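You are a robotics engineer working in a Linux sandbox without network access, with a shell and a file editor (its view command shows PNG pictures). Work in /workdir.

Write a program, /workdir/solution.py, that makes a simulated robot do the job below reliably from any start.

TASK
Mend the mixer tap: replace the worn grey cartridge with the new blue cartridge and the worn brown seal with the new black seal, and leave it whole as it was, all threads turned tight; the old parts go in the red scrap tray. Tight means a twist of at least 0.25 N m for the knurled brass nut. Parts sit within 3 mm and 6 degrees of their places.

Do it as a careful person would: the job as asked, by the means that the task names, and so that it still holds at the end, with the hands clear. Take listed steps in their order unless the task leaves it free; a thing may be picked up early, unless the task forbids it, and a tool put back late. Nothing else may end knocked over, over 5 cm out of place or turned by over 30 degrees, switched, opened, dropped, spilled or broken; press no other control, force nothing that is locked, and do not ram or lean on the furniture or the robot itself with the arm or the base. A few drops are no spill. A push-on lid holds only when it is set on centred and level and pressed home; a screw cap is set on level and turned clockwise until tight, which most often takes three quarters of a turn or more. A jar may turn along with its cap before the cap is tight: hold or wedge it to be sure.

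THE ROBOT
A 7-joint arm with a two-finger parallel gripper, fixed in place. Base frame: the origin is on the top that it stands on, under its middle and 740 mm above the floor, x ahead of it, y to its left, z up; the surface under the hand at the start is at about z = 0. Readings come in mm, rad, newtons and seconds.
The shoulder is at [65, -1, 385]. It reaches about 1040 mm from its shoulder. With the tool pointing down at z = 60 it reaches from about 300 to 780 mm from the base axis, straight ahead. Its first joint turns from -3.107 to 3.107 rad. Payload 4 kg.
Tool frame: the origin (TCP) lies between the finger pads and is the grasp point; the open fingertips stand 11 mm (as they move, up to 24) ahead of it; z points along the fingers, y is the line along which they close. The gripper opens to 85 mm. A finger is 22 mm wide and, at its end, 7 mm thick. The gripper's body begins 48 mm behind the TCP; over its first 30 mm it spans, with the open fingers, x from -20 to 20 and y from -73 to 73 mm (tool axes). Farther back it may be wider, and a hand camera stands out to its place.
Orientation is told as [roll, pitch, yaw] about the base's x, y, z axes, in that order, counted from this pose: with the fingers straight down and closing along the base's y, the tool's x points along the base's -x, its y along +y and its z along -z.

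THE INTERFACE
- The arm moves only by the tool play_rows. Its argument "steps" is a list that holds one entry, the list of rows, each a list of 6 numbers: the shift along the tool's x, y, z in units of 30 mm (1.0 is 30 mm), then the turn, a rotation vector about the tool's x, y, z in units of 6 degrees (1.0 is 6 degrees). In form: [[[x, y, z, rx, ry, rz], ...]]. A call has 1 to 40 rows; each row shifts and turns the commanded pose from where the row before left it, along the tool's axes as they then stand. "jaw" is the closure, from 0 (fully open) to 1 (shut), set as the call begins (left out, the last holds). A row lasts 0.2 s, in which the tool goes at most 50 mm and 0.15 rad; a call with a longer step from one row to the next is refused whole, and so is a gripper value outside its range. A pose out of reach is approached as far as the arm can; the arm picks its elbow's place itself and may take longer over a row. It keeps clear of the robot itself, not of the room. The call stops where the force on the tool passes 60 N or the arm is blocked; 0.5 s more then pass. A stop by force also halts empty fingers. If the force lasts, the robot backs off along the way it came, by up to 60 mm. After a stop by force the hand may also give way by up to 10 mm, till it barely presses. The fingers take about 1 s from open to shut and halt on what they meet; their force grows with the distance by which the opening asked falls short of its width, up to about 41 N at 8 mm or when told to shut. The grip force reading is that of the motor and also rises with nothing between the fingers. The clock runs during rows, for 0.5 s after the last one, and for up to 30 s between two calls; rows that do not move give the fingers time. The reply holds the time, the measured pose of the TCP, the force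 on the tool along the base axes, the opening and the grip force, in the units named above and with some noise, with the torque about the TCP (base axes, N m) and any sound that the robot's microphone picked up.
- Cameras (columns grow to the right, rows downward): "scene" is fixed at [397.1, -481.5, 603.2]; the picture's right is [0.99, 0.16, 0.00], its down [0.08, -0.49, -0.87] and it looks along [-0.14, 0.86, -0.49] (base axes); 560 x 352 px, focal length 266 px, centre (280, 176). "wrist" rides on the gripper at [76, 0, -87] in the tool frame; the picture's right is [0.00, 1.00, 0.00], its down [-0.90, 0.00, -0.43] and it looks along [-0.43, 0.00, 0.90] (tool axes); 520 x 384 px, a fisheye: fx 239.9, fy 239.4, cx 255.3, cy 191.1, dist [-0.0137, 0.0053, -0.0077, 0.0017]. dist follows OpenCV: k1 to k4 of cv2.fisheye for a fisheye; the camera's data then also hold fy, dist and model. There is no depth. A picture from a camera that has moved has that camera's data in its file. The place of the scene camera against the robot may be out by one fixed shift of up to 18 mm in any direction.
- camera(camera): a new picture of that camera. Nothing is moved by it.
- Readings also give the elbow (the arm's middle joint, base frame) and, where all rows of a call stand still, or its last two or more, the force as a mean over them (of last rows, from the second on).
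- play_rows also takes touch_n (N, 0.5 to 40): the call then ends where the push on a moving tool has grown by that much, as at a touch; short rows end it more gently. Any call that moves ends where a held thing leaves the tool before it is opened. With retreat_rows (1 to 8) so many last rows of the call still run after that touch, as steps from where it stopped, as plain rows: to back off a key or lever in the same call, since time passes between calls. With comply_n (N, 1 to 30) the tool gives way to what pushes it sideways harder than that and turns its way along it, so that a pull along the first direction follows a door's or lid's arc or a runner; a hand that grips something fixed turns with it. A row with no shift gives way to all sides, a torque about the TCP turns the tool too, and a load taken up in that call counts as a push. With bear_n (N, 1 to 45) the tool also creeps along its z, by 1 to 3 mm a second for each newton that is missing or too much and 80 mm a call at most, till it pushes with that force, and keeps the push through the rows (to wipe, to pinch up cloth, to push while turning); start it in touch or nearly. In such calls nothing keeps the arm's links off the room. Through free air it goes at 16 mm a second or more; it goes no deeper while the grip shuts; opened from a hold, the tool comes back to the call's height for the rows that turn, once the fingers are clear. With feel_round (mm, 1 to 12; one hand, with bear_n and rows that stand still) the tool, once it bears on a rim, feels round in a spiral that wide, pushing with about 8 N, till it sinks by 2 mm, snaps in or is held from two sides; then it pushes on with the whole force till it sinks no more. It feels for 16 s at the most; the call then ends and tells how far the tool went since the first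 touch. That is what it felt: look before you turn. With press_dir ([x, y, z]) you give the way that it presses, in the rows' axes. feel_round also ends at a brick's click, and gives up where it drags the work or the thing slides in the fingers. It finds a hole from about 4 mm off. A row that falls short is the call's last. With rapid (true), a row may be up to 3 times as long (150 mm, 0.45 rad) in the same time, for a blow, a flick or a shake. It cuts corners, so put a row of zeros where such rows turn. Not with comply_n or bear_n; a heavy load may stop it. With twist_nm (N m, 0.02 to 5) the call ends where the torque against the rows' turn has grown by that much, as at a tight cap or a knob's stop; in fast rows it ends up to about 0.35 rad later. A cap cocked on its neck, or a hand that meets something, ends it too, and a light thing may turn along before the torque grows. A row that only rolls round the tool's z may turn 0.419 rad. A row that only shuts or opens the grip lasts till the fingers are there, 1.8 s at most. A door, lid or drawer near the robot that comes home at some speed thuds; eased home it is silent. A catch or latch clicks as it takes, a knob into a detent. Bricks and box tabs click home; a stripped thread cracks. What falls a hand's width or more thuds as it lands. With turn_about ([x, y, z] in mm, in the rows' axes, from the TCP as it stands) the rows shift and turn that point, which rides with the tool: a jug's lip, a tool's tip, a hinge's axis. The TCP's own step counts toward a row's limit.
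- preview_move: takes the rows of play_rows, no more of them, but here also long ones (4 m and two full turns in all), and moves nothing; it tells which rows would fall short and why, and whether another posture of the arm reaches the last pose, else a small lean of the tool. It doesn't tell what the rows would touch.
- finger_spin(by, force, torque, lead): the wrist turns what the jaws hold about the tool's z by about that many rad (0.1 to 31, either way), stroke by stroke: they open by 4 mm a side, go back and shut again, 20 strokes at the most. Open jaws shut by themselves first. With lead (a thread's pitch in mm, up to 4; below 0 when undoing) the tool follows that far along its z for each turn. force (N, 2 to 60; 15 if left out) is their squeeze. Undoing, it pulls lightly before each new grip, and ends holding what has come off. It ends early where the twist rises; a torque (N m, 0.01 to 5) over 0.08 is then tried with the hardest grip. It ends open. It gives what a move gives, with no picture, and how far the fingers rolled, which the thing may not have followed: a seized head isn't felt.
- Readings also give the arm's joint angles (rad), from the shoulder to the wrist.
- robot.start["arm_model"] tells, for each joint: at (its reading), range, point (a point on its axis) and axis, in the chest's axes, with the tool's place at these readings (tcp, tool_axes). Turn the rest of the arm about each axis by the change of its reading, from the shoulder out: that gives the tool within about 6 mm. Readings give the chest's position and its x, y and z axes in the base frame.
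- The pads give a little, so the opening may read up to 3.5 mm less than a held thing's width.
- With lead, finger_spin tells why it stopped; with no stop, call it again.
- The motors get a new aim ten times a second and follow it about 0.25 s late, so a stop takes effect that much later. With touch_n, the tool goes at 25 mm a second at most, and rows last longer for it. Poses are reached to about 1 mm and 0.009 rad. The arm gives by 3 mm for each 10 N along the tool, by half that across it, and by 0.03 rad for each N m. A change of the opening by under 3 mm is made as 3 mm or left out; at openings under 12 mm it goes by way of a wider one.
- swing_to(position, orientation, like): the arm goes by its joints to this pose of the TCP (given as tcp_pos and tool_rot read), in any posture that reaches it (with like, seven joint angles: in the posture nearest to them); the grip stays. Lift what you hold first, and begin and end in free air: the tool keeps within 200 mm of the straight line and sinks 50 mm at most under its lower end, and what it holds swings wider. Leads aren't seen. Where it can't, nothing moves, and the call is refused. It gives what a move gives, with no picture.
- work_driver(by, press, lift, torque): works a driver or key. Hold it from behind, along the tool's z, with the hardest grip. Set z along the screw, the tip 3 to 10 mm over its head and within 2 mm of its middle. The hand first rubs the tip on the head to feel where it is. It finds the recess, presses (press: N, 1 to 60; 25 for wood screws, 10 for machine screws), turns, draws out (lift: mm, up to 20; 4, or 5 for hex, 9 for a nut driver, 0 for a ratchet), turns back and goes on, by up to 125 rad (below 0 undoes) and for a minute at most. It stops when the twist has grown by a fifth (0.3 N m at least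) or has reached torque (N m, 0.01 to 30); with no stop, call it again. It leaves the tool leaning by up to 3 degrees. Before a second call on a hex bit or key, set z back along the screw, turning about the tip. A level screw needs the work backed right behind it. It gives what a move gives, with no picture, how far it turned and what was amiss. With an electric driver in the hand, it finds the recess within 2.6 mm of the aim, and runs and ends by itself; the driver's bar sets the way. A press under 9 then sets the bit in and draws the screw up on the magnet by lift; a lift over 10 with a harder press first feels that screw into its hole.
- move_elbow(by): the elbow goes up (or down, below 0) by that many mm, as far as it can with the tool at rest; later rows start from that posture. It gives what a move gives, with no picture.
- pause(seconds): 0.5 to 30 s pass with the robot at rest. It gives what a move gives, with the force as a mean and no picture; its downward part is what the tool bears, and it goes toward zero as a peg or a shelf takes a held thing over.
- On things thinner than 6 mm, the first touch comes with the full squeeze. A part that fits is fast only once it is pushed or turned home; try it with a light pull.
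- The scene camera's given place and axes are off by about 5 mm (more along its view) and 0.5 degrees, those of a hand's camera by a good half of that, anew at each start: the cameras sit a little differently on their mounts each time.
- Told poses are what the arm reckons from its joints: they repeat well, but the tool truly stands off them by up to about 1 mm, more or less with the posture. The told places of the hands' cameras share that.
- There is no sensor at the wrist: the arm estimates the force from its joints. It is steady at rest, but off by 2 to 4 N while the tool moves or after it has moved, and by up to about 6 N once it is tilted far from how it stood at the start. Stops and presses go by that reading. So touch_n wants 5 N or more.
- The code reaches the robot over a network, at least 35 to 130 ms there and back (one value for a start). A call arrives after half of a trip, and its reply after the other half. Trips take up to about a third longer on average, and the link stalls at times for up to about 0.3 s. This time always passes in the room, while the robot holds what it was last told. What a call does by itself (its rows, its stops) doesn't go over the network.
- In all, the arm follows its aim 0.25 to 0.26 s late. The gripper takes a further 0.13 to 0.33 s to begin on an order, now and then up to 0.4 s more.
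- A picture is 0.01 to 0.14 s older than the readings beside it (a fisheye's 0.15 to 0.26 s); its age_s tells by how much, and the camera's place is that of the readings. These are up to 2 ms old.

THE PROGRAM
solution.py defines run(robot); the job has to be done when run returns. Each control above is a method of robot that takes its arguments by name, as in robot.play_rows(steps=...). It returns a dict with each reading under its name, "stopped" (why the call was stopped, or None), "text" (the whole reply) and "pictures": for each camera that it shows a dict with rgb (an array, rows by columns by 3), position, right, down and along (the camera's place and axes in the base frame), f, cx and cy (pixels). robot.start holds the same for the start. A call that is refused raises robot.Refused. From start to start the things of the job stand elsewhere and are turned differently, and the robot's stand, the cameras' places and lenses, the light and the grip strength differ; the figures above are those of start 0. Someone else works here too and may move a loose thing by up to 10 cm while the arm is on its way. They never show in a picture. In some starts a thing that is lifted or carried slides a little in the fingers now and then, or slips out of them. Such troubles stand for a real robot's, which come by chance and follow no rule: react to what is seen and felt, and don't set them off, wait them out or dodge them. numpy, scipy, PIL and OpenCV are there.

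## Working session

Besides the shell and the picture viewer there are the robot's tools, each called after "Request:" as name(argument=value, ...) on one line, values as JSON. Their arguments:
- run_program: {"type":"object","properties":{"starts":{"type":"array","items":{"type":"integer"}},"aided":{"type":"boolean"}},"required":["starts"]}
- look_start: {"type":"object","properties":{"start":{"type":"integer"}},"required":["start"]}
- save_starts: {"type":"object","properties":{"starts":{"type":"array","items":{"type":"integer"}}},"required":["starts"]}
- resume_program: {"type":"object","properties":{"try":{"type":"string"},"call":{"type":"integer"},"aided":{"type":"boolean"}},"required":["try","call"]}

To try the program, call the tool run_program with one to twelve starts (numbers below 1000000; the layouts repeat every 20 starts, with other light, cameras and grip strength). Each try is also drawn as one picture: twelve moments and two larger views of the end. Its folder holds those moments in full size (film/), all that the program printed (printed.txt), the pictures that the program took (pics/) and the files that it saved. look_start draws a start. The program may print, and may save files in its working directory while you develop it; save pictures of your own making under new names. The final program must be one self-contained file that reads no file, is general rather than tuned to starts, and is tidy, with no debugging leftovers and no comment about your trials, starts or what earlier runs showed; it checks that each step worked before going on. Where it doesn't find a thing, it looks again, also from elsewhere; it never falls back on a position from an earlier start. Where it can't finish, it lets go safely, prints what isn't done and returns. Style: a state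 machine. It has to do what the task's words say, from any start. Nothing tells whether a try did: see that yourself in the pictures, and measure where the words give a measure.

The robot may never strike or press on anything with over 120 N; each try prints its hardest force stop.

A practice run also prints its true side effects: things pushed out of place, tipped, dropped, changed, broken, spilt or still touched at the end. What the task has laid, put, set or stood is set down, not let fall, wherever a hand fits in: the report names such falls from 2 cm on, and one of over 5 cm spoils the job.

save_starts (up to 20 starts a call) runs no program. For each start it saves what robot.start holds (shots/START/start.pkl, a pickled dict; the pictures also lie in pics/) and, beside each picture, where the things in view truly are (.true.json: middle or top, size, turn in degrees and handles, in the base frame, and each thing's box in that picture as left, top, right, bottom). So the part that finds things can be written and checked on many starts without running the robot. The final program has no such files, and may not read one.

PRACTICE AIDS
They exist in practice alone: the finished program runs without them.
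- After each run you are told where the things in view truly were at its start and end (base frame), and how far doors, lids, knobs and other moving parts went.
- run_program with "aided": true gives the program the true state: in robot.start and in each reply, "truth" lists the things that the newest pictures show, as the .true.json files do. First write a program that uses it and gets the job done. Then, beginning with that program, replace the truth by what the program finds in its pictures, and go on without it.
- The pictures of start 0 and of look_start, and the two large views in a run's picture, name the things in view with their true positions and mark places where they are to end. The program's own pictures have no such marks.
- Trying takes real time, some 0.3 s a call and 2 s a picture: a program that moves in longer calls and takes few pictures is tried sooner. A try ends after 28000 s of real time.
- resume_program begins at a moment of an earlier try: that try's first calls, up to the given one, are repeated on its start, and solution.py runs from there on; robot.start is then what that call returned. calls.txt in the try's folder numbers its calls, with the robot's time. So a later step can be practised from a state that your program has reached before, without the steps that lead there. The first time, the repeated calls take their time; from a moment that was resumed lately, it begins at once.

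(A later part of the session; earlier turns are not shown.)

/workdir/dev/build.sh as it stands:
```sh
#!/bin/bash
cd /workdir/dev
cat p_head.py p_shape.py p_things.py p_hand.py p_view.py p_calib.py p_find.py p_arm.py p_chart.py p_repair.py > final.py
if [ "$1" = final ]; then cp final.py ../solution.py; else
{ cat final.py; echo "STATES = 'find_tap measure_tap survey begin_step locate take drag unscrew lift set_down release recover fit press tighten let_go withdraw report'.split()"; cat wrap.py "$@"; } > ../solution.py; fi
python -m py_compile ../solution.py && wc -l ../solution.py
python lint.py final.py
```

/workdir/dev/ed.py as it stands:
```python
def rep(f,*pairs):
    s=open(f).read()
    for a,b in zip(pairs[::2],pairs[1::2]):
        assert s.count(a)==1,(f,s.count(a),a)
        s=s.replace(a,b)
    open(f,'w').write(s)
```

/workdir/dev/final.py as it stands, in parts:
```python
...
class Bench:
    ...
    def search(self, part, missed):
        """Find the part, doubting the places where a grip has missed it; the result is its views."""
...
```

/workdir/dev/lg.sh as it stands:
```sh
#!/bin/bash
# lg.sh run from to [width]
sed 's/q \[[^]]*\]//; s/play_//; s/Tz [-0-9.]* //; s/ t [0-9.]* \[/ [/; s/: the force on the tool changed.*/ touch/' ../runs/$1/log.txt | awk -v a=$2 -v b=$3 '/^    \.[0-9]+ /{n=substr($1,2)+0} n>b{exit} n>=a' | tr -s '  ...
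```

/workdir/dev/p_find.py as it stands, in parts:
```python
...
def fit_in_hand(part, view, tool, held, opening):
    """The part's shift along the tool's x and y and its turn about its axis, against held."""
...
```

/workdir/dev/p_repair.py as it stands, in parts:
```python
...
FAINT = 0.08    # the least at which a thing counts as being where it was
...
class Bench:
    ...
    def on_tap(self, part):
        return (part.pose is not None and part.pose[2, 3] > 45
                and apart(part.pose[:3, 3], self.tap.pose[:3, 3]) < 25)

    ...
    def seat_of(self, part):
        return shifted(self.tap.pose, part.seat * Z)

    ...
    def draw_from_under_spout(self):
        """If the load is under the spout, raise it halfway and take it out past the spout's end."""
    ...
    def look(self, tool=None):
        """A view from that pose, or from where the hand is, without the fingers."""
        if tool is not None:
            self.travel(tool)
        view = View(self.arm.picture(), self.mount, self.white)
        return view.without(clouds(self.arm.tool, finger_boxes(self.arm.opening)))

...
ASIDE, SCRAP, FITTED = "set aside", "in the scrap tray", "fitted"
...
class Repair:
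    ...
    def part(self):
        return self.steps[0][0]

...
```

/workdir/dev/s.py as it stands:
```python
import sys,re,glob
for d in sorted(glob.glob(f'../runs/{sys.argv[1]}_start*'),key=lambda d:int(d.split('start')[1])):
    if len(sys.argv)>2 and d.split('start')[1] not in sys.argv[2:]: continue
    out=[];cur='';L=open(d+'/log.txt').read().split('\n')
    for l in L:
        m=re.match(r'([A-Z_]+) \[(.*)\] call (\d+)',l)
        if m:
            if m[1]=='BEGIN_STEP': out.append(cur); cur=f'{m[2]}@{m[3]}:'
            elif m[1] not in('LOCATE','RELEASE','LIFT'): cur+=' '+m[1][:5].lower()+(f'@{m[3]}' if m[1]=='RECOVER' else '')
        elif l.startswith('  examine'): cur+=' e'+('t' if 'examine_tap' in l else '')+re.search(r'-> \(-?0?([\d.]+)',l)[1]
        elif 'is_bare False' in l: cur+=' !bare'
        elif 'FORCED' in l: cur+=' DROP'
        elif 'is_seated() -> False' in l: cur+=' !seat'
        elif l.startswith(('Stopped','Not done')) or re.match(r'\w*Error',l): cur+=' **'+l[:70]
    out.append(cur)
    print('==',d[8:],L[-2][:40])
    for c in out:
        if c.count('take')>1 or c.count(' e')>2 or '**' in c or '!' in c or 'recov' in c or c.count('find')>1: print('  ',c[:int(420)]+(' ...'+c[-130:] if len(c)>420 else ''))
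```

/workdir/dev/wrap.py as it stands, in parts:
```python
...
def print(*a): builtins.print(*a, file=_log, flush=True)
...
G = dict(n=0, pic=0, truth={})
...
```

Request:
run_program(starts=[520,521,522,523,524,525,526,527,528,529,530,531])

```text
start 520: the program ran to its end; ended at 776 s after 519 calls; force stops 0; side effects: none; picture: runs/098_start520/film.png
truly, at the start (base frame, mm): new blue cartridge middle [293.0, 247.0, 40.0], turned 29.0 degrees; new black seal middle [242.0, 219.0, 8.0], turned 29.0 degrees; chrome shroud middle [327.0, 449.0, 87.0], turned 41.0 degrees; mixer handle middle [348.0, 425.0, 119.0], turned 41.0 degrees; red scrap tray top [485.0, 557.0, 4.0], turned 41.0 degrees; spares tray middle [266.0, 232.0, 8.0], turned 29.0 degrees
truly, at the end (base frame, mm): chrome shroud middle [328.0, 449.0, 87.0], turned 40.0 degrees; mixer handle middle [349.0, 426.0, 119.0], turned 42.0 degrees; worn grey cartridge middle [504.0, 566.0, 40.0], turned 40.0 degrees; worn brown seal middle [460.0, 558.0, 8.0], turned 43.0 degrees; red scrap tray top [485.0, 558.0, 4.0], turned 41.0 degrees; red scrap tray middle [485.0, 558.0, 8.0], turned 41.0 degrees; tap leaflet middle [233.0, 643.0, 133.0], turned 26.0 degrees
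left 0

start 521: the program ran to its end; ended at 760 s after 534 calls; force stops 0; side effects: none; picture: runs/098_start521/film.png
truly, at the start (base frame, mm): new blue cartridge middle [362.0, 241.0, 40.0], turned -6.0 degrees; new black seal middle [304.0, 247.0, 8.0], turned -6.0 degrees; chrome shroud middle [502.0, 285.0, 87.0], turned 2.0 degrees; mixer handle middle [503.0, 254.0, 119.0], turned 2.0 degrees; red scrap tray top [693.0, 271.0, 4.0], turned 2.0 degrees; red scrap tray middle [693.0, 271.0, 8.0], turned 2.0 degrees; spares tray middle [332.0, 244.0, 8.0], turned -6.0 degrees
truly, at the end (base frame, mm): chrome shroud middle [502.0, 286.0, 87.0], turned 2.0 degrees; mixer handle middle [503.0, 254.0, 119.0], turned 1.0 degrees; worn grey cartridge middle [662.0, 261.0, 40.0], turned 0.0 degrees; worn brown seal middle [713.0, 263.0, 8.0], turned 3.0 degrees; red scrap tray top [696.0, 271.0, 4.0], turned 2.0 degrees; red scrap tray middle [696.0, 271.0, 8.0], turned 2.0 degrees
left 0

start 522: the program ran to its end; ended at 772 s after 508 calls; force stops 0; side effects: none; picture: runs/098_start522/film.png
truly, at the start (base frame, mm): new blue cartridge middle [382.0, -116.0, 40.0], turned -40.0 degrees; new black seal middle [337.0, -79.0, 8.0], turned -40.0 degrees; chrome shroud middle [571.0, -110.0, 87.0], turned -39.0 degrees; mixer handle middle [551.0, -135.0, 119.0], turned -39.0 degrees; red scrap tray top [706.0, -246.0, 4.0], turned -39.0 degrees; tap leaflet middle [661.0, 61.0, 133.0], turned -47.0 degrees; spares tray middle [359.0, -97.0, 8.0], turned -40.0 degrees; red scrap tray middle [706.0, -246.0, 8.0], turned -39.0 degrees
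truly, at the end (base frame, mm): chrome shroud middle [571.0, -111.0, 87.0], turned -39.0 degrees; mixer handle middle [551.0, -134.0, 119.0], turned -40.0 degrees; worn grey cartridge middle [707.0, -256.0, 40.0], turned -40.0 degrees; worn brown seal middle [692.0, -211.0, 8.0], turned -52.0 degrees; red scrap tray top [708.0, -247.0, 4.0], turned -39.0 degrees; red scrap tray middle [708.0, -247.0, 8.0], turned -39.0 degrees; tap leaflet middle [661.0, 61.0, 133.0], turned -47.0 degrees
left 0

start 523: the program ran to its end; ended at 773 s after 512 calls; force stops 0; side effects: none; picture: runs/098_start523/film.png
truly, at the start (base frame, mm): new blue cartridge middle [314.0, 263.0, 40.0], turned -15.0 degrees; new black seal middle [258.0, 278.0, 8.0], turned -15.0 degrees; chrome shroud middle [487.0, 213.0, 87.0], turned -7.0 degrees; mixer handle middle [483.0, 181.0, 119.0], turned -7.0 degrees; red scrap tray top [673.0, 171.0, 4.0], turned -7.0 degrees; tap leaflet middle [513.0, 449.0, 133.0], turned 0.0 degrees; spares tray middle [285.0, 271.0, 8.0], turned -15.0 degrees; red scrap tray middle [673.0, 171.0, 8.0], turned -7.0 degrees
truly, at the end (base frame, mm): chrome shroud middle [487.0, 213.0, 87.0], turned -7.0 degrees; mixer handle middle [482.0, 182.0, 118.0], turned -7.0 degrees; worn grey cartridge middle [691.0, 157.0, 40.0], turned -8.0 degrees; worn brown seal middle [656.0, 185.0, 8.0], turned -1.0 degrees; red scrap tray top [673.0, 171.0, 4.0], turned -7.0 degrees; red scrap tray middle [673.0, 171.0, 8.0], turned -7.0 degrees; tap leaflet middle [513.0, 449.0, 133.0], turned 0.0 degrees
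left 0

start 524: the program ran to its end; ended at 764 s after 521 calls; force stops 0; side effects: none; picture: runs/098_start524/film.png
truly, at the start (base frame, mm): new blue cartridge middle [609.0, 398.0, 40.0], turned -137.0 degrees; new black seal middle [652.0, 437.0, 8.0], turned -137.0 degrees; chrome shroud middle [526.0, 194.0, 87.0], turned -131.0 degrees; mixer handle middle [503.0, 215.0, 119.0], turned -131.0 degrees; red scrap tray top [386.0, 65.0, 4.0], turned -131.0 degrees
truly, at the end (base frame, mm): chrome shroud middle [526.0, 195.0, 87.0], turned -131.0 degrees; mixer handle middle [503.0, 216.0, 119.0], turned -132.0 degrees; worn grey cartridge middle [366.0, 60.0, 40.0], turned -131.0 degrees; worn brown seal middle [410.0, 72.0, 8.0], turned -129.0 degrees; red scrap tray top [386.0, 65.0, 4.0], turned -131.0 degrees; red scrap tray middle [386.0, 65.0, 8.0], turned -131.0 degrees
left 0

start 525: the program ran to its end; ended at 785 s after 524 calls; force stops 0; side effects: none; picture: runs/098_start525/film.png
truly, at the start (base frame, mm): new blue cartridge middle [386.0, 47.0, 40.0], turned -29.0 degrees; new black seal middle [336.0, 75.0, 8.0], turned -29.0 degrees; chrome shroud middle [506.0, 216.0, 87.0], turned 7.0 degrees; mixer handle middle [510.0, 185.0, 119.0], turned 7.0 degrees; red scrap tray top [697.0, 219.0, 4.0], turned 7.0 degrees; tap leaflet middle [543.0, 445.0, 133.0], turned 9.0 degrees; red scrap tray middle [697.0, 219.0, 8.0], turned 7.0 degrees; spares tray middle [360.0, 62.0, 8.0], turned -29.0 degrees
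truly, at the end (base frame, mm): chrome shroud middle [506.0, 216.0, 87.0], turned 7.0 degrees; mixer handle middle [510.0, 185.0, 119.0], turned 7.0 degrees; worn grey cartridge middle [655.0, 206.0, 40.0], turned -24.0 degrees; worn brown seal middle [682.0, 234.0, 20.0], turned -85.0 degrees; red scrap tray top [698.0, 219.0, 4.0], turned 7.0 degrees; red scrap tray middle [698.0, 219.0, 8.0], turned 7.0 degrees; tap leaflet middle [543.0, 445.0, 133.0], turned 9.0 degrees
left 0

start 526: the program ran to its end; ended at 843 s after 573 calls; force stops 0; side effects: none; picture: runs/098_start526/film.png
truly, at the start (base frame, mm): new blue cartridge middle [426.0, 22.0, 40.0], turned -30.0 degrees; new black seal middle [376.0, 51.0, 8.0], turned -30.0 degrees; chrome shroud middle [540.0, 164.0, 87.0], turned -4.0 degrees; mixer handle middle [538.0, 132.0, 119.0], turned -4.0 degrees; red scrap tray top [728.0, 131.0, 4.0], turned -4.0 degrees; spares tray middle [400.0, 37.0, 8.0], turned -30.0 degrees
truly, at the end (base frame, mm): chrome shroud middle [540.0, 163.0, 87.0], turned -83.0 degrees; mixer handle middle [537.0, 133.0, 119.0], turned -5.0 degrees; worn grey cartridge middle [747.0, 120.0, 40.0], turned -4.0 degrees; worn brown seal middle [707.0, 143.0, 8.0], turned -4.0 degrees; red scrap tray top [729.0, 131.0, 4.0], turned -4.0 degrees; red scrap tray middle [729.0, 131.0, 8.0], turned -4.0 degrees
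left 0

start 527: the program ran to its end; ended at 794 s after 535 calls; force stops 0; side effects: none; picture: runs/098_start527/film.png
truly, at the start (base frame, mm): new blue cartridge middle [318.0, 236.0, 40.0], turned -13.0 degrees; new black seal middle [262.0, 249.0, 8.0], turned -13.0 degrees; chrome shroud middle [514.0, 246.0, 87.0], turned -4.0 degrees; mixer handle middle [512.0, 215.0, 119.0], turned -4.0 degrees; red scrap tray top [702.0, 214.0, 4.0], turned -4.0 degrees; tap leaflet middle [451.0, 499.0, 133.0], turned 15.0 degrees; basin mixer box middle [42.0, 538.0, 30.0], turned -1.0 degrees
truly, at the end (base frame, mm): chrome shroud middle [514.0, 247.0, 87.0], turned -4.0 degrees; mixer handle middle [511.0, 215.0, 119.0], turned -4.0 degrees; worn grey cartridge middle [723.0, 201.0, 40.0], turned -5.0 degrees; worn brown seal middle [682.0, 228.0, 8.0], turned -6.0 degrees; red scrap tray top [704.0, 214.0, 4.0], turned -4.0 degrees; red scrap tray middle [704.0, 214.0, 8.0], turned -4.0 degrees
left 0

start 528: the program ran to its end; ended at 796 s after 559 calls; force stops 0; side effects: none; picture: runs/098_start528/film.png
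truly, at the start (base frame, mm): new blue cartridge middle [302.0, 243.0, 40.0], turned 9.0 degrees; new black seal middle [245.0, 234.0, 8.0], turned 9.0 degrees; chrome shroud middle [352.0, 434.0, 87.0], turned 39.0 degrees; mixer handle middle [372.0, 410.0, 119.0], turned 39.0 degrees; red scrap tray top [512.0, 539.0, 4.0], turned 39.0 degrees; spares tray middle [272.0, 238.0, 8.0], turned 9.0 degrees; red scrap tray middle [512.0, 539.0, 8.0], turned 39.0 degrees
truly, at the end (base frame, mm): chrome shroud middle [352.0, 435.0, 87.0], turned 39.0 degrees; mixer handle middle [372.0, 410.0, 119.0], turned 39.0 degrees; worn grey cartridge middle [495.0, 499.0, 40.0], turned 38.0 degrees; worn brown seal middle [487.0, 539.0, 8.0], turned 26.0 degrees; red scrap tray top [513.0, 540.0, 4.0], turned 39.0 degrees; red scrap tray middle [513.0, 540.0, 8.0], turned 39.0 degrees
left 0

start 529: the program ran to its end; ended at 785 s after 522 calls; force stops 0; side effects: none; picture: runs/098_start529/film.png
truly, at the start (base frame, mm): new blue cartridge middle [132.0, 354.0, 40.0], turned 9.0 degrees; new black seal middle [75.0, 345.0, 8.0], turned 9.0 degrees; chrome shroud middle [204.0, 538.0, 87.0], turned 42.0 degrees; mixer handle middle [226.0, 515.0, 119.0], turned 42.0 degrees; red scrap tray top [358.0, 651.0, 4.0], turned 42.0 degrees; spares tray middle [102.0, 349.0, 8.0], turned 9.0 degrees; tap leaflet middle [69.0, 727.0, 133.0], turned 56.0 degrees
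truly, at the end (base frame, mm): chrome shroud middle [205.0, 538.0, 87.0], turned 42.0 degrees; mixer handle middle [225.0, 515.0, 119.0], turned 43.0 degrees; worn grey cartridge middle [343.0, 611.0, 40.0], turned 42.0 degrees; worn brown seal middle [334.0, 650.0, 8.0], turned 43.0 degrees; red scrap tray top [359.0, 653.0, 4.0], turned 42.0 degrees; red scrap tray middle [359.0, 653.0, 8.0], turned 42.0 degrees; tap leaflet middle [69.0, 727.0, 133.0], turned 56.0 degrees
left 0

start 530: the program ran to its end; ended at 773 s after 516 calls; force stops 0; side effects: none; picture: runs/098_start530/film.png
truly, at the start (base frame, mm): new blue cartridge middle [412.0, 22.0, 40.0], turned -19.0 degrees; new black seal middle [357.0, 41.0, 8.0], turned -19.0 degrees; chrome shroud middle [554.0, 164.0, 87.0], turned -6.0 degrees; mixer handle middle [551.0, 133.0, 119.0], turned -6.0 degrees; red scrap tray top [741.0, 124.0, 4.0], turned -6.0 degrees; tap leaflet middle [543.0, 415.0, 133.0], turned -17.0 degrees; spares tray middle [384.0, 32.0, 8.0], turned -19.0 degrees; red scrap tray middle [741.0, 124.0, 8.0], turned -6.0 degrees
truly, at the end (base frame, mm): chrome shroud middle [553.0, 163.0, 87.0], turned -6.0 degrees; mixer handle middle [550.0, 133.0, 119.0], turned -5.0 degrees; worn grey cartridge middle [760.0, 111.0, 40.0], turned -7.0 degrees; worn brown seal middle [722.0, 139.0, 8.0], turned -7.0 degrees; red scrap tray top [742.0, 124.0, 4.0], turned -6.0 degrees; red scrap tray middle [742.0, 124.0, 8.0], turned -6.0 degrees
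left 0

start 531: the program ran to its end; ended at 836 s after 550 calls; force stops 0; side effects: none; picture: runs/098_start531/film.png
truly, at the start (base frame, mm): new blue cartridge middle [397.0, 165.0, 40.0], turned 24.0 degrees; new black seal middle [344.0, 141.0, 8.0], turned 24.0 degrees; chrome shroud middle [522.0, 253.0, 87.0], turned 0.0 degrees; mixer handle middle [523.0, 222.0, 119.0], turned 0.0 degrees; red scrap tray top [713.0, 234.0, 4.0], turned 0.0 degrees; tap leaflet middle [431.0, 508.0, 133.0], turned 18.0 degrees; basin mixer box middle [31.0, 510.0, 30.0], turned 3.0 degrees; spares tray middle [370.0, 153.0, 8.0], turned 24.0 degrees
truly, at the end (base frame, mm): chrome shroud middle [524.0, 253.0, 87.0], turned 0.0 degrees; mixer handle middle [522.0, 222.0, 119.0], turned -1.0 degrees; worn grey cartridge middle [727.0, 223.0, 40.0], turned 1.0 degrees; worn brown seal middle [684.0, 237.0, 8.0], turned 4.0 degrees; red scrap tray top [713.0, 235.0, 4.0], turned 0.0 degrees; red scrap tray middle [713.0, 235.0, 8.0], turned 0.0 degrees
left 0
```

```bash
cd /workdir/dev; python s.py 098; grep -l "no longer" ../runs/098_*/log.txt; grep -c slipped ../runs/098_*/log.txt; grep -n "worn seal" ../runs/098_start525/log.txt | cut -c1-200
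```

```text
== 098_start520 The tap is mended.
== 098_start521 The tap is mended.
   worn seal@184: take set_d !bare !bare !bare e.41
   worn cartridge@221: take set_d !bare e.32
== 098_start522 The tap is mended.
== 098_start523 The tap is mended.
== 098_start524 The tap is mended.
== 098_start525 The tap is mended.
== 098_start526 The tap is mended.
   shroud@65: take set_d recov@76 e.52
   pressure ring@155: take set_d recov@169 e.56
   shroud@439: e.52 take set_d e.18 take set_d e.40 take fit press
== 098_start527 The tap is mended.
   handle@459: e.53 take fit set_d e.61 take fit press
== 098_start528 The tap is mended.
   new seal@265: e.63 take fit press et.03 e.62 take fit press
== 098_start529 The tap is mended.
== 098_start530 The tap is mended.
== 098_start531 The tap is mended.
../runs/098_start520/log.txt:0
../runs/098_start521/log.txt:0
../runs/098_start522/log.txt:0
../runs/098_start523/log.txt:0
../runs/098_start524/log.txt:0
../runs/098_start525/log.txt:0
../runs/098_start526/log.txt:2
../runs/098_start527/log.txt:0
../runs/098_start528/log.txt:0
../runs/098_start529/log.txt:0
../runs/098_start530/log.txt:0
../runs/098_start531/log.txt:0
216:BEGIN_STEP [worn seal] call 183 t 290.6
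217:LOCATE [worn seal] call 183 t 290.6
222:TAKE [worn seal] call 187 t 295.0
228:LIFT [worn seal] call 191 t 301.6
234:SET_DOWN [worn seal] call 196 t 308.9
241:RELEASE [worn seal] call 201 t 317.8
244:LOCATE [worn seal] call 203 t 320.4
255:  examine(worn seal) -> (0.26 <[173.9  -2.1  18.4] tilt 89 yaw -90>) p216 3.0s
256:The worn seal is in the scrap tray.
291:  follow(worn seal) -> 0.94 p241 0.0s
610:BEGIN_STEP [worn seal] call 503 t 756.2
611:LOCATE [worn seal] call 503 t 756.2
623:  examine(worn seal) -> (0.30 <[179.5  -2.2  20.4] tilt 90 yaw 92>) p516 2.7s
624:The worn seal is in the scrap tray.
633:  follow(worn seal) -> 1.04 p523 0.0s
```

View /workdir/runs/098_start525/film.png

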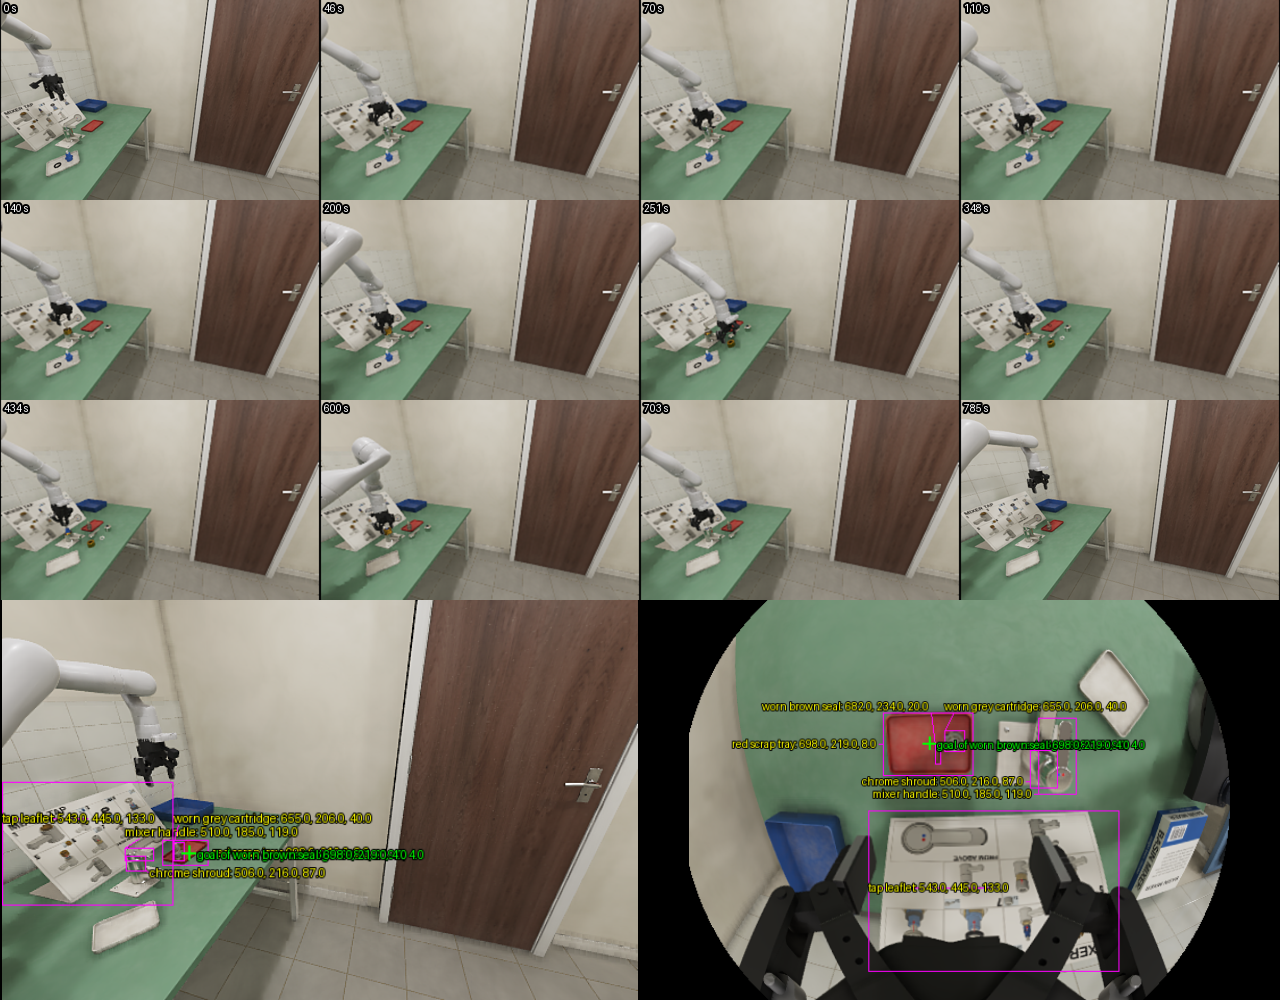

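```bash
cd /workdir/dev; ./lg.sh 098_start525 186 204 200; echo; ./lg.sh 098_start528 270 312 200
```

```text
 .186 1 [ -0.3 -0.7 170. ] L0.2 F [-1.8, 2.4, -1.6] w 85.3 
 is_seated() -> True p187 0.1s
TAKE [worn seal] call 187 t 295.0
 choose_grip() -> Grip<[ 0. 0. 107.1] tilt 180 yaw -90> w33+22.0 up[0. 0. 1.] p187 0.1s
 .188 1 {'jaw': 0.35} [ -0.3 -0.7 169.9] L0.2 F [-1.8, 2.3, -1.5] w 55.1 
 .189 2 [ 0. -0.8 147.1] L0.2 F [-2.7, 3.3, -0.1] w 55.1 
 .190 9 {'touch_n': 12} [ -0.2 -0.7 107.7] L0.2 F [0.1, 1.9, -1.2] w 55.1 
 .191 1 {'jaw': 1.0} [ 0.1 -0.6 107.9] L0.2 F [0.7, 2.2, -0.4] w 32.6 
LIFT [worn seal] call 191 t 301.6
 .192 6 [ 2.5 0.3 135.1] L0.2 F [0.5, 1.9, -1.7] w 32.6 
 .193 1 {'jaw': 0.51} [ 1.3 0.1 133.8] L0.2 F [-1.8, 1.6, -2.0] w 41.5 
 .194 1 [ -0.1 -0.3 117.8] L0.2 F [-1.0, 1.2, 0.1] w 41.5 
 .195 1 {'jaw': 0.87} [ 0.8 -0.2 118.2] L0.1 F [1.9, 1.8, 1.0] w 33.7 
 .196 4 [ -0.3 -0.2 149.3] L0.2 F [0.6, 3.4, -2.3] w 16.7 
SET_DOWN [worn seal] call 196 t 308.9
 .197 14 [166.9 38.8 77.1] L0.1 F [-2.3, 3.0, -1.4] w 16.7 
 .198 1 [166.6 38.9 77.6] L0.2 F [-2.2, 3.4, -1.1] w 16.7 
 follow(scrap tray) -> 1.54 p199 0.1s
 is_bare True 0.00 open 1.00 p199
 .200 6 [166.6 -6.5 41.6] L0.2 F [-1.8, 3.4, -2.5] w 16.7 
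 .201 12 {'touch_n': 7} [167.2 -6.3 27.8] L0.2 F [-1.7, 2.3, 0.5] w 16.7 stopped in row 10 touch
RELEASE [worn seal] call 201 t 317.8
 .202 1 {'jaw': 0.45} [167.2 -6.3 27.8] L0.2 F [-1.9, 2.3, 0.2] w 47.6 
 .203 3 [167.6 -6.2 54.5] L0.3 F [-1.7, 2.1, -2.8] w 47.6 
LOCATE [worn seal] call 203 t 320.4
 .204 1 {'jaw': 0.0} [167.5 -6.2 54.1] L0.3 F [-1.3, 1.9, -2.7] w 85.3 

 .270 3 [-208.5 -98.1 88.8] L0.2 F [0.0, -0.2, 1.2] w 85.1 
 .271 1 [-208.5 -97.7 88.6] L0.0 F [-0.1, 0.0, 1.0] w 85.1 
 follow(spares tray) -> 0.82 p272 0.1s
 examine(new seal) -> (0.63 <[-209.6 -86.5 4. ] tilt 0 yaw -43>) p272 0.9s
TAKE [new seal] call 272 t 389.9
 choose_grip() -> Grip<[-209.6 -86.5 28.1] tilt 180 yaw -90> w33+22.0 up[0. 0. 1.] p272 0.1s
 .273 1 {'jaw': 0.35} [-208.5 -97.7 88.6] L0.0 F [-0.2, 0.0, 0.9] w 55.3 
 .274 1 [-210. -87.5 68.8] L0.1 F [0.6, -0.5, 0.9] w 55.3 
 .275 1 [-209.5 -86.5 68.7] L0.0 F [0.0, -0.6, 1.2] w 55.3 
 .276 1 [-209.4 -86.6 68.7] L0.0 F [0.0, -0.7, 1.1] w 55.3 
 L[take] new seal 0.57 <[-209.7 -86.6 4. ] tilt 0 yaw -43>
 .278 9 {'touch_n': 12} [-209.3 -86.9 28.7] L0.0 F [1.0, -2.1, 1.6] w 55.3 
 .279 1 {'jaw': 0.74} [-209.5 -86.9 28.7] L0.0 F [0.9, -2.0, 1.6] w 22.4 
LIFT [new seal] call 279 t 398.5
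 .280 1 [-209.4 -87. 28.7] L0.0 F [1.1, -2.1, 1.5] w 22.4 
 fit_in_hand() -> ([0.71, 0.18, 0.0] -0.00) p281 0.1s
FIT [new seal] call 281 t 399.2
 .282 21 [ 1. -0.9 156.9] L0.0 F [-0.2, -0.4, 1.7] w 22.4 
 .283 1 [ 0.9 -1.1 157. ] L0.0 F [-0.2, -0.3, 1.7] w 22.4 
 fit_in_hand() -> ([1.67, -0.09, 0.0] 0.00) p284 0.1s
 .285 1 [ -0.2 -0.9 156.8] L0.0 F [0.2, -0.4, 1.6] w 22.4 
 .286 1 [ 0.2 0.4 156.1] L0.0 F [0.0, -0.9, 1.3] w 22.4 
 .287 1 [ 0.2 -0.9 157.4] L0.0 F [-0.3, -1.1, 1.5] w 22.4 
 .288 1 [ 0.3 -0.8 157.2] L0.0 F [-0.4, -1.2, 1.6] w 22.4 
 .289 18 {'touch_n': 10} [ 0.1 -0.1 107.4] L0.1 F [-0.7, -2.4, 7.3] w 22.4 
 .290 1 [ 0.1 -0.1 107.6] L0.0 F [-0.1, -0.8, 2.2] w 22.4 
PRESS [new seal] call 290 t 413.0
 .291 1 {'jaw': 0.45} [ 0.1 -0.1 107.4] L0.0 F [0.0, -0.7, 1.1] w 47.1 
 .292 4 [ -0.3 0.1 145.2] L0.2 F [0.3, -0.2, 0.7] w 47.1 
 .293 1 {'jaw': 0.69} [ -0.5 0. 144.8] L0.1 F [0.5, -0.7, 0.6] w 26.4 
 .294 12 {'touch_n': 10} [ -0.7 -0.2 109.2] L0.1 F [0.2, -0.4, 2.3] w 26.4 
 .295 8 {'bear_n': 15.0} [ 0.5 0.5 107.2] L0.3 F [-1.8, -3.0, 14.3] w 23.2 
 .296 8 {'bear_n': 30.0} [ 1. 0.5 106.9] L0.2 F [-4.2, -7.4, 31.1] w 23.9 
 .297 4 [ 2.1 0.2 107.1] L0.3 F [-0.1, -1.7, 3.7] w 26.0 stopped in row 2: the held thing left the tool; the commanded pose is 
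 .298 1 [ 2.1 0.3 107.9] L0.1 F [-0.1, -1.0, 1.3] w 26.0 
 .299 1 {'jaw': 0.0} [ 2.1 0.2 108.5] L0.1 F [0.1, -1.3, 1.2] w 85.1 
 .300 6 [ 0.3 0.3 169.7] L0.2 F [-0.1, -1.4, 0.7] w 85.1 
LOCATE [new seal] call 300 t 429.8
 .301 1 {'jaw': 0.0} [ 0.3 0.2 169.1] L0.1 F [-0.3, -1.4, 0.9] w 85.1 
 .302 3 [ 0.4 89.9 189.9] L0.2 F [0.5, -1.3, 0.2] w 85.1 
 .303 1 [ 0.4 90.3 189.7] L0.2 F [0.4, -1.2, 0.5] w 85.1 
 .305 3 [ -0.4 -9.4 189.4] L0.3 F [-0.3, -1.1, 0.0] w 85.1 
 .306 1 [ 0.1 -9.5 189.2] L0.2 F [0.4, -1.5, 0.1] w 85.1 
 examine_tap(new seal) -> (0.03 <[-1.5 1.9 84.6] tilt 12 yaw -175>) p307 1.0s
 .308 2 [ 0. 0.6 240.2] L0.3 F [-0.3, -2.3, -0.5] w 85.1 
 .309 1 [ 0. 0.3 239.8] L0.2 F [-0.5, -2.0, -0.5] w 85.1 
 .311 7 [-177.1 -34.1 87.2] L0.3 F [0.7, -1.0, 0.2] w 85.1 
 .312 1 [-176.7 -34.2 87.5] L0.2 F [0.8, -0.7, 0.1] w 85.1 
```

```bash
cd /workdir/dev; python - <<'E'
import glob,re
for d in sorted(glob.glob('../runs/0[89][0-9]_start*')):
    try: L=open(d+'/log.txt').read().split('\n')
    except: continue
    for i,l in enumerate(L):
        if l.startswith('LIFT [new seal]'):
            w=re.search(r' w ([\d.]+)',L[i-1]); wo=re.search(r' w ([\d.]+)',L[i-2])
            f=[x.split('->')[1][:32] for x in L[i:i+10] if 'fit_in_hand' in x]
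            print(d[8:],L[i-1].split('{')[1].split('}')[0] if '{' in L[i-1] else '',w and w[1],wo and wo[1],f)
E
./lg.sh 098_start528 312 345 200; sed -n '/^def fit_in_hand/,/^$/p' p_find.py
```

```text
083_start424 'jaw': 0.74 23.2 54.7 [' ([-0.64, -0.24, 0.0] 0.42) p317', ' ([-0.89, -0.52, 0.0] 0.41) p320']
087_start503 'jaw': 0.74 20.7 55.2 [' ([-0.19, -0.11, 0.0] 0.45) p277', ' ([-0.1, -0.07, 0.0] 0.39) p280 ']
087_start510 'jaw': 0.74 22.4 55.2 [' ([-0.46, 0.32, 0.0] 0.52) p285 ', ' ([-0.38, -0.03, 0.0] 0.42) p288']
087_start511 'jaw': 0.74 23.2 55.2 [' ([-0.48, 0.1, 0.0] 0.50) p282 0', ' ([-0.43, 0.05, 0.0] 0.43) p285 ']
087_start512 'jaw': 0.74 22.8 55.1 [' ([-0.81, -0.13, 0.0] 0.54) p287', ' ([-0.72, -0.12, 0.0] 0.44) p290']
087_start513 'jaw': 0.74 23.2 55.3 []
087_start513 'jaw': 0.74 23.2 55.3 [' ([-0.05, 0.09, 0.0] 0.50) p306 ', ' ([-0.04, 0.14, 0.0] 0.41) p309 ']
087_start514 'jaw': 0.74 23.1 54.9 [' ([-0.64, -0.24, 0.0] 0.45) p285', ' ([-0.18, -0.15, 0.0] 0.43) p288']
087_start515 'jaw': 0.74 26.8 48.5 []
087_start515 'jaw': 0.74 23.2 54.7 [' ([0.31, -0.47, 0.0] 0.44) p307 ', ' ([-0.11, -0.61, 0.0] 0.43) p310']
087_start516 'jaw': 0.74 22.8 54.8 [' ([-0.25, -0.02, 0.0] 0.51) p284', ' ([-0.22, -0.18, 0.0] 0.46) p287']
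087_start517 'jaw': 0.74 23.2 55.2 [' ([-0.57, 0.16, 0.0] 0.48) p292 ', ' ([-0.61, -0.19, 0.0] 0.43) p295']
087_start518 'jaw': 0.74 22.9 54.8 [' ([-0.35, -0.22, 0.0] 0.49) p294', ' ([-0.62, -0.26, 0.0] 0.47) p297']
087_start519 'jaw': 0.74 22.9 55.1 [' ([0.1, -0.3, 0.0] 0.48) p285 0.', ' ([0.36, -0.22, 0.0] 0.42) p288 ']
093_start446 'jaw': 0.74 23.3 55.1 [' ([-0.57, -0.4, 0.0] 0.54) p416 ']
093_start446 'jaw': 0.74 23.3 54.8 [' ([-0.31, 0.02, 0.0] 0.38) p442 ', ' ([0.36, -0.19, 0.0] 0.37) p445 ']
093_start447 'jaw': 0.74 22.4 55.3 [' ([-0.11, -0.12, 0.0] 0.40) p465']
093_start447 'jaw': 0.74 22.0 55.3 [' ([1.58, -0.01, 0.0] 0.22) p494 ', ' ([1.93, -0.2, 0.0] 0.26) p497 0']
093_start448 'jaw': 0.74 23.8 55.4 [' ([-0.32, -0.37, 0.0] 0.54) p406', ' ([0.02, -0.13, 0.0] 0.45) p409 ']
093_start452 'jaw': 0.74 21.6 55.2 [' ([-0.08, -0.01, 0.0] 0.50) p387', ' ([-0.11, 0.04, 0.0] 0.38) p390 ']
093_start455 'jaw': 0.74 22.8 48.3 []
093_start455 'jaw': 0.74 23.2 55.2 [' ([-0.11, 0.24, 0.0] 0.51) p393 ', ' ([-0.56, 0.32, 0.0] 0.42) p396 ']
093_start458 'jaw': 0.74 23.2 55.2 [' ([-0.17, 0.02, 0.0] 0.48) p481 ']
093_start458 'jaw': 0.74 22.8 48.0 []
093_start458 'jaw': 0.74 23.2 55.2 [' ([-0.74, -0.16, 0.0] 0.32) p526', ' ([-0.51, 0.03, 0.0] 0.43) p529 ']
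093_start464 'jaw': 0.74 22.5 55.2 [' ([-0.18, 0.05, 0.0] 0.49) p327 ', ' ([0.21, 0.11, 0.0] 0.43) p330 0']
098_start520 'jaw': 0.74 22.3 55.2 [' ([-0.28, -0.09, 0.0] 0.52) p294', ' ([-0.07, 0.09, 0.0] 0.43) p297 ']
098_start521 'jaw': 0.74 22.8 54.8 [' ([0.14, 0.06, 0.0] 0.52) p298 0', ' ([0.09, 0.15, 0.0] 0.40) p301 0']
098_start522 'jaw': 0.74 23.2 55.2 [' ([-0.17, -0.27, 0.0] 0.50) p278', ' ([0.3, -0.15, 0.0] 0.39) p281 0']
098_start523 'jaw': 0.74 22.3 55.1 [' ([-0.24, -0.18, 0.0] 0.42) p291', ' ([-0.56, -0.13, 0.0] 0.39) p294']
098_start524 'jaw': 0.74 22.8 54.7 [' ([-0.68, -0.09, 0.0] 0.47) p283', ' ([0.13, -0.01, 0.0] 0.36) p286 ']
098_start525 'jaw': 0.74 23.1 55.1 [' ([-0.13, -0.5, 0.0] 0.53) p289 ', ' ([-0.33, -0.24, 0.0] 0.47) p292']
098_start526 'jaw': 0.74 22.0 55.2 [' ([0.06, 0.01, 0.0] 0.51) p283 0', ' ([0.23, 0.35, 0.0] 0.43) p286 0']
098_start527 'jaw': 0.74 23.7 55.0 [' ([0.01, -0.03, 0.0] 0.47) p284 ', ' ([0.22, 0.21, 0.0] 0.46) p287 0']
098_start528 'jaw': 0.74 22.4 55.3 [' ([0.71, 0.18, 0.0] -0.00) p281 ', ' ([1.67, -0.09, 0.0] 0.00) p284 ']
098_start528 'jaw': 0.74 22.8 55.3 [' ([0.48, -0.19, 0.0] 0.45) p324 ', ' ([0.41, 0.2, 0.0] 0.43) p327 0.']
098_start529 'jaw': 0.74 22.5 55.2 [' ([-0.42, -0.06, 0.0] 0.48) p284', ' ([-0.39, 0.04, 0.0] 0.43) p287 ']
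098_start530 'jaw': 0.74 23.1 55.1 [' ([-0.17, 0.42, 0.0] 0.54) p281 ', ' ([0.03, -0.02, 0.0] 0.41) p284 ']
098_start531 'jaw': 0.74 23.1 55.1 [' ([-0.1, -0.23, 0.0] 0.48) p300 ', ' ([0.23, 0.09, 0.0] 0.38) p303 0']
 .312 1 [-176.7 -34.2 87.5] L0.2 F [0.8, -0.7, 0.1] w 85.1 
 .314 3 [-176.8 -129.8 87.1] L0.3 F [0.1, -0.8, 1.5] w 85.1 
 .315 1 [-176.7 -129.6 87.1] L0.2 F [0.1, -0.5, 1.4] w 85.1 
 follow(spares tray) -> 0.62 p316 0.1s
 examine(new seal) -> (0.62 <[-176.8 -121. 4. ] tilt 0 yaw 128>) p316 0.9s
TAKE [new seal] call 316 t 442.1
 choose_grip() -> Grip<[-176.8 -121. 28.1] tilt 180 yaw -90> w33+22.0 up[0. 0. 1.] p316 0.1s
 .317 1 {'jaw': 0.35} [-176.7 -129.5 87.1] L0.2 F [0.1, -0.7, 1.6] w 55.3 
 .318 1 [-177.3 -120.5 67.2] L0.1 F [0.1, -0.2, 1.7] w 55.3 
 .319 1 [-177.4 -120.4 67.5] L0.2 F [0.0, -0.2, 1.6] w 55.3 
 L[take] new seal 0.58 <[-176.9 -121.1 4. ] tilt 0 yaw 122>
 .321 9 {'touch_n': 12} [-177. -120.2 27.8] L0.2 F [-0.3, -0.4, 0.2] w 55.3 
 .322 1 {'jaw': 0.74} [-176.4 -120.1 28.5] L0.2 F [0.3, 0.4, 2.8] w 22.8 stopped in row 1: the held thing left the tool; the commanded pose is 
LIFT [new seal] call 322 t 450.2
 .323 1 [-176.2 -120.1 28.5] L0.1 F [-0.6, -0.4, 0.4] w 22.8 
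 fit_in_hand() -> ([0.48, -0.19, 0.0] 0.45) p324 0.1s
FIT [new seal] call 324 t 450.9
 .325 19 [ 0.4 1.1 156.6] L0.1 F [-0.2, -1.5, 0.4] w 22.8 
 .326 1 [ 0.4 1. 156.9] L0.2 F [-0.5, -1.6, 0.4] w 22.8 
 fit_in_hand() -> ([0.41, 0.2, 0.0] 0.43) p327 0.1s
 .328 1 [ -0.7 1.1 155.3] L0.0 F [-0.5, -1.3, 0.3] w 22.8 
 .329 1 [ 0.5 1.2 156.7] L0.2 F [-0.4, -1.5, 0.2] w 22.8 
 .330 1 [ -0. -0.2 155.7] L0.2 F [-0.5, -1.2, 0.2] w 22.8 
 .331 1 [ -0.1 1.4 155.3] L0.4 F [-0.2, -1.2, 0.4] w 22.8 
 .332 18 {'touch_n': 10} [ 0.6 1.8 128.2] L0.4 F [0.5, -1.6, 1.4] w 32.5 stopped in row 13 touch
 .333 9 {'touch_n': 10} [ 0.6 1.9 128.1] L0.5 F [0.3, -1.5, 1.5] w 32.5 stopped in row 4 touch
 .334 3 {'bear_n': 15.0, 'feel_round': 2} [ 0. 1.6 123.5] L0.2 F [-1.0, -3.2, 6.6] w 32.5 the tool went since the first touch: [-0.2, -0.4, -4.6]
 .335 1 [ 0. 1.6 123.5] L0.2 F [-1.1, -2.3, 2.1] w 32.5 
PRESS [new seal] call 335 t 481.8
 .336 1 {'jaw': 0.45} [ -0.3 1.7 121.5] L0.2 F [-1.9, -2.0, 0.2] w 47.1 
 .337 2 [ -0. 0.4 146.1] L0.1 F [-0.3, -1.9, 0.6] w 47.1 
 .338 1 {'jaw': 0.72} [ -0. 0.4 146. ] L0.1 F [-0.5, -1.8, 0.5] w 24.3 
 .339 1 [ -0.2 -0.6 144.7] L0.2 F [0.0, -2.0, 0.2] w 24.3 
 .340 12 {'touch_n': 10} [ 0.4 -0.4 132.1] L0.2 F [0.0, -1.7, 1.8] w 24.3 stopped in row 7 touch
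 .341 8 {'touch_n': 10} [ 0.5 -0.2 132. ] L0.2 F [-0.3, -2.7, 2.3] w 24.3 stopped in row 4 touch
 .342 8 {'bear_n': 15.0} [ 1. -0.4 129.5] L0.2 F [-1.6, -5.5, 13.8] w 24.9 
 .343 8 {'bear_n': 30.0} [ 1.6 -0.6 115.1] L0.4 F [-4.2, -6.8, 31.2] w 26.8 
 .344 4 [ 1. -0.6 115.6] L0.2 F [-0.2, -2.5, 2.8] w 23.9 stopped in row 2: the held thing left the tool; the commanded pose is 
 .345 1 [ 1.1 -0.5 116.3] L0.3 F [0.3, -2.0, 1.0] w 23.6 
def fit_in_hand(part, view, tool, held, opening):
    """The part's shift along the tool's x and y and its turn about its axis, against held."""
    waist = apply(held, part.waist * Z)
    squashed = np.diag([1, min(1, (opening + 1) / part.width), 1])
```

```bash
cd /workdir/runs/098_start528; ls | head -20; sed -n '275,282p' calls.txt | cut -c1-300; cat /workdir/dev/tools.py | head -60
```

```text
calls.txt
clutter.npy
film
film.png
log.txt
p10.pkl
p142.pkl
p150.pkl
p153.pkl
p159.pkl
p168.pkl
p17.pkl
p176.pkl
p179.pkl
p183.pkl
p196.pkl
p204.pkl
p207.pkl
p211.pkl
p22.pkl
275 393.9 s play_rows
276 394.7 s play_rows
277 394.7 s camera
278 397.2 s play_rows
279 398.5 s play_rows
280 399.2 s play_rows
281 399.3 s camera
282 404.1 s play_rows
import pickle, numpy as np, cv2, math, sys
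from PIL import Image
def load(p): return pickle.load(open(p,'rb'))
def project(pic, P):
    P=np.asarray(P,float); d=P-pic['position']
    x,y,z=d@pic['right'],d@pic['down'],d@pic['along']
    if pic.get('model')=='fisheye':
        r=np.hypot(x,y); th=np.arctan2(r,z); k=pic['dist']; t2=th*th
        td=th*(1+t2*(k[0]+t2*(k[1]+t2*(k[2]+t2*k[3])))); s=td/np.maximum(r,1e-9)
        return np.stack([pic['f']*x*s+pic['cx'],pic['fy']*y*s+pic['cy']],-1)
    return np.stack([pic['f']*x/z+pic['cx'],pic['f']*y/z+pic['cy']],-1)
def plane(pic,o,ex,ey,w,h,s):
    u,v=np.meshgrid((np.arange(int(w*s))+.5)/s-w/2,(np.arange(int(h*s))+.5)/s-h/2)
    P=np.asarray(o)+u[...,None]*np.asarray(ex)+v[...,None]*np.asarray(ey)
    q=project(pic,P).astype(np.float32)
    return cv2.remap(pic['rgb'],q[...,0],q[...,1],cv2.INTER_CUBIC)
def sheet(ims,cols,path):
    h=max(i.shape[0] for i in ims); w=max(i.shape[1] for i in ims)
    M=np.zeros((h*((len(ims)+cols-1)//cols),w*cols,3),np.uint8)
    for k,i in enumerate(ims):
        if i.ndim==2: i=np.dstack([i]*3)
        M[k//cols*h:k//cols*h+i.shape[0],k%cols*w:k%cols*w+i.shape[1]]=i
    Image.fromarray(M).save(path)
def crop(pic,box,s):
    return cv2.resize(pic['rgb'][box[1]:box[3],box[0]:box[2]],None,fx=s,fy=s,interpolation=cv2.INTER_CUBIC)
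```

```bash
cd /workdir/dev; cat hook_drop.py | cut -c1-220; cat ed.py; python - <<'E'
import glob,re,collections
S=collections.defaultdict(list)
for d in sorted(glob.glob('../runs/0[789][0-9]_start*')):
    try: L=open(d+'/log.txt').read().split('\n')
    except: continue
    for i,l in enumerate(L):
        m=re.match(r'LIFT \[(.*)\]',l)
        if m:
            for x in L[i+1:i+8]:
                if re.match('[A-Z_]+ \[',x): break
                if 'fit_in_hand' in x: S[m[1]].append((float(re.search(r'\] (-?[\d.]+)\)',x)[1]),d[8:]))
for k,v in S.items(): v.sort(); print(k,len(v),v[:5],v[len(v)//2])
E
```

```text
import random
_follow = Arm.follow
def follow(self, poses, **o):
    rng = G.setdefault('rng', random.Random(int(abs(self.robot.start['tcp_pos'][0]) * 1000 + self.robot.start['pictures']['wrist']['rgb'].sum())))
    J = G['job']
    if self.holding and sys._getframe(1).f_code.co_name == 'travel' and J.tries == 1 and G.get('dropped') != len(J.steps) and rng.random() < PDROP:
        G['dropped'] = len(J.steps)
        k = rng.randrange(1, max(2, len(poses) - 2)); _follow(self, poses[:k], **o)
        print('FORCED DROP'); _follow(self, poses[k:k + 3], jaw=max(0, 1 - (self.opening + 24) / 85)); self.holding = False; self.aim = self.tool
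        raise Slipped
    return _follow(self, poses, **o)
Arm.follow = follow
PDROP = 0.3
def rep(f,*pairs):
    s=open(f).read()
    for a,b in zip(pairs[::2],pairs[1::2]):
        assert s.count(a)==1,(f,s.count(a),a)
        s=s.replace(a,b)
    open(f,'w').write(s)
new cartridge 64 [(0.22, '072_start424'), (0.23, '072_start425'), (0.23, '072_start428'), (0.23, '072_start429'), (0.23, '073_start431')] (0.27, '073_start437')
new seal 66 [(-0.0, '098_start528'), (0.21, '075_start424'), (0.22, '093_start447'), (0.32, '093_start458'), (0.38, '093_start446')] (0.5, '072_start423')
pressure ring 64 [(0.34, '075_start431'), (0.39, '073_start431'), (0.4, '087_start518'), (0.4, '093_start448'), (0.41, '072_start426')] (0.48, '087_start510')
nut 65 [(0.25, '093_start448'), (0.38, '093_start446'), (0.38, '098_start524'), (0.39, '072_start429'), (0.39, '073_start439')] (0.45, '073_start436')
shroud 63 [(0.21, '093_start464'), (0.22, '093_start464'), (0.25, '073_start432'), (0.25, '087_start518'), (0.25, '093_start464')] (0.31, '072_start422')
handle 65 [(0.1, '073_start431'), (0.35, '072_start423'), (0.36, '098_start523'), (0.37, '093_start452'), (0.38, '087_start517')] (0.45, '073_start441')<stdin>:10: SyntaxWarning: invalid escape sequence '\['
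```

```bash
cd /workdir/dev; grep -n "as_gripped" p_repair.py; ls ../runs | tail -3; sed -n '/def lift(self)/,/def grip_deeper/p' p_repair.py
```

```text
325:        self.grip = self.held = self.as_gripped = None
648:            self.as_gripped = fit_in_hand(part, bench.look(), arm.tool, self.held, arm.opening)
734:        before, clear = self.as_gripped
098_start529
098_start530
098_start531
    def lift(self):
        """Draw the part off the tap, or off the table, and choose where it goes."""
        part, arm, bench = self.part, self.arm, self.bench
        to_tap = (self.goal == FITTED and self.grip.width == part.width
                  and angle_between(self.held[:3, 2], -Z) < SQUARE and abs(self.held[0, 3]) < 5)
        bench.draw_from_under_spout()
        if to_tap:
            self.as_gripped = fit_in_hand(part, bench.look(), arm.tool, self.held, arm.opening)
        on_tap, part.pose = bench.on_tap(part), None
        if on_tap:
            drawn = arm.shift(22 * Z, 4)
            if drawn and part.soft and self.seated:
                self.grip_deeper()
            if not (drawn and arm.shift(max(0, self.entry() - (arm.aim @ self.held)[2, 3]) * Z, 8)):
                return self.release
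        return self.fit if to_tap else self.set_down

    def grip_deeper(self):
```

```bash
cd /workdir/dev; grep -n -A24 '^def fit_in_hand' p_find.py; python - <<'E'
from ed import rep
rep('p_repair.py','''        """Draw the part off the tap, or off the table, and choose where it goes."""
''','''        """Draw the part off the tap, or off the table, and choose where it goes.

        A loose seal is too soft to be felt in the grip, so it has to be seen there.
        """
''','''        bench.draw_from_under_spout()
        if to_tap:
            self.as_gripped = fit_in_hand(part, bench.look(), arm.tool, self.held, arm.opening)
        on_tap, part.pose = bench.on_tap(part), None
''','''        on_tap, part.pose = bench.on_tap(part), None
        bench.draw_from_under_spout()
        if to_tap:
            _, score = self.as_gripped = fit_in_hand(part, bench.look(), arm.tool, self.held, arm.opening)
            if part.soft and not on_tap and score < FAINT:
                return self.release
''')
E
cat > hook_skip.py <<'E'
import random
def HOOK(s, name):
    if 'skip' not in G: G['skip'] = ['new cartridge', 'new seal', 'pressure ring', 'nut'][int(s.arm.robot.start['pictures']['wrist']['rgb'].sum()) % 4]
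    if name == 'begin_step' and s.steps and s.goal == FITTED and s.part.name == G['skip']:
        print('SKIPPED', s.part.name); builtins.print('SKIPPED', s.part.name); G['skip'] = None
        s.bench.clutter = s.bench.clutter
        s.part.pose = s.bench.seat_of(s.part); s.placed.add(s.part); s.steps.pop(0)
        return s.begin_step
E
./build.sh hook_skip.py
```

```text
127:def fit_in_hand(part, view, tool, held, opening):
128-    """The part's shift along the tool's x and y and its turn about its axis, against held."""
129-    waist = apply(held, part.waist * Z)
130-    squashed = np.diag([1, min(1, (opening + 1) / part.width), 1])
131-
132-    def pose_of(values):
133-        pose = turned(held, squashed @ turn(values[2] * held[:3, 2]), waist)
134-        return tool @ shifted(pose, [*values[:2], 0])
135-
136-    leeway = np.array([3, 1, 0.1 * (part.symmetry > 0)])
137-    values = fit_outline(part.shape, [view], pose_of, leeway, (7, 4, 2, 1.2))
138-    return values, likeness(part, [view], pose_of(values))
2112 ../solution.py
unused globals set()
unused attrs set()
long lines []
```

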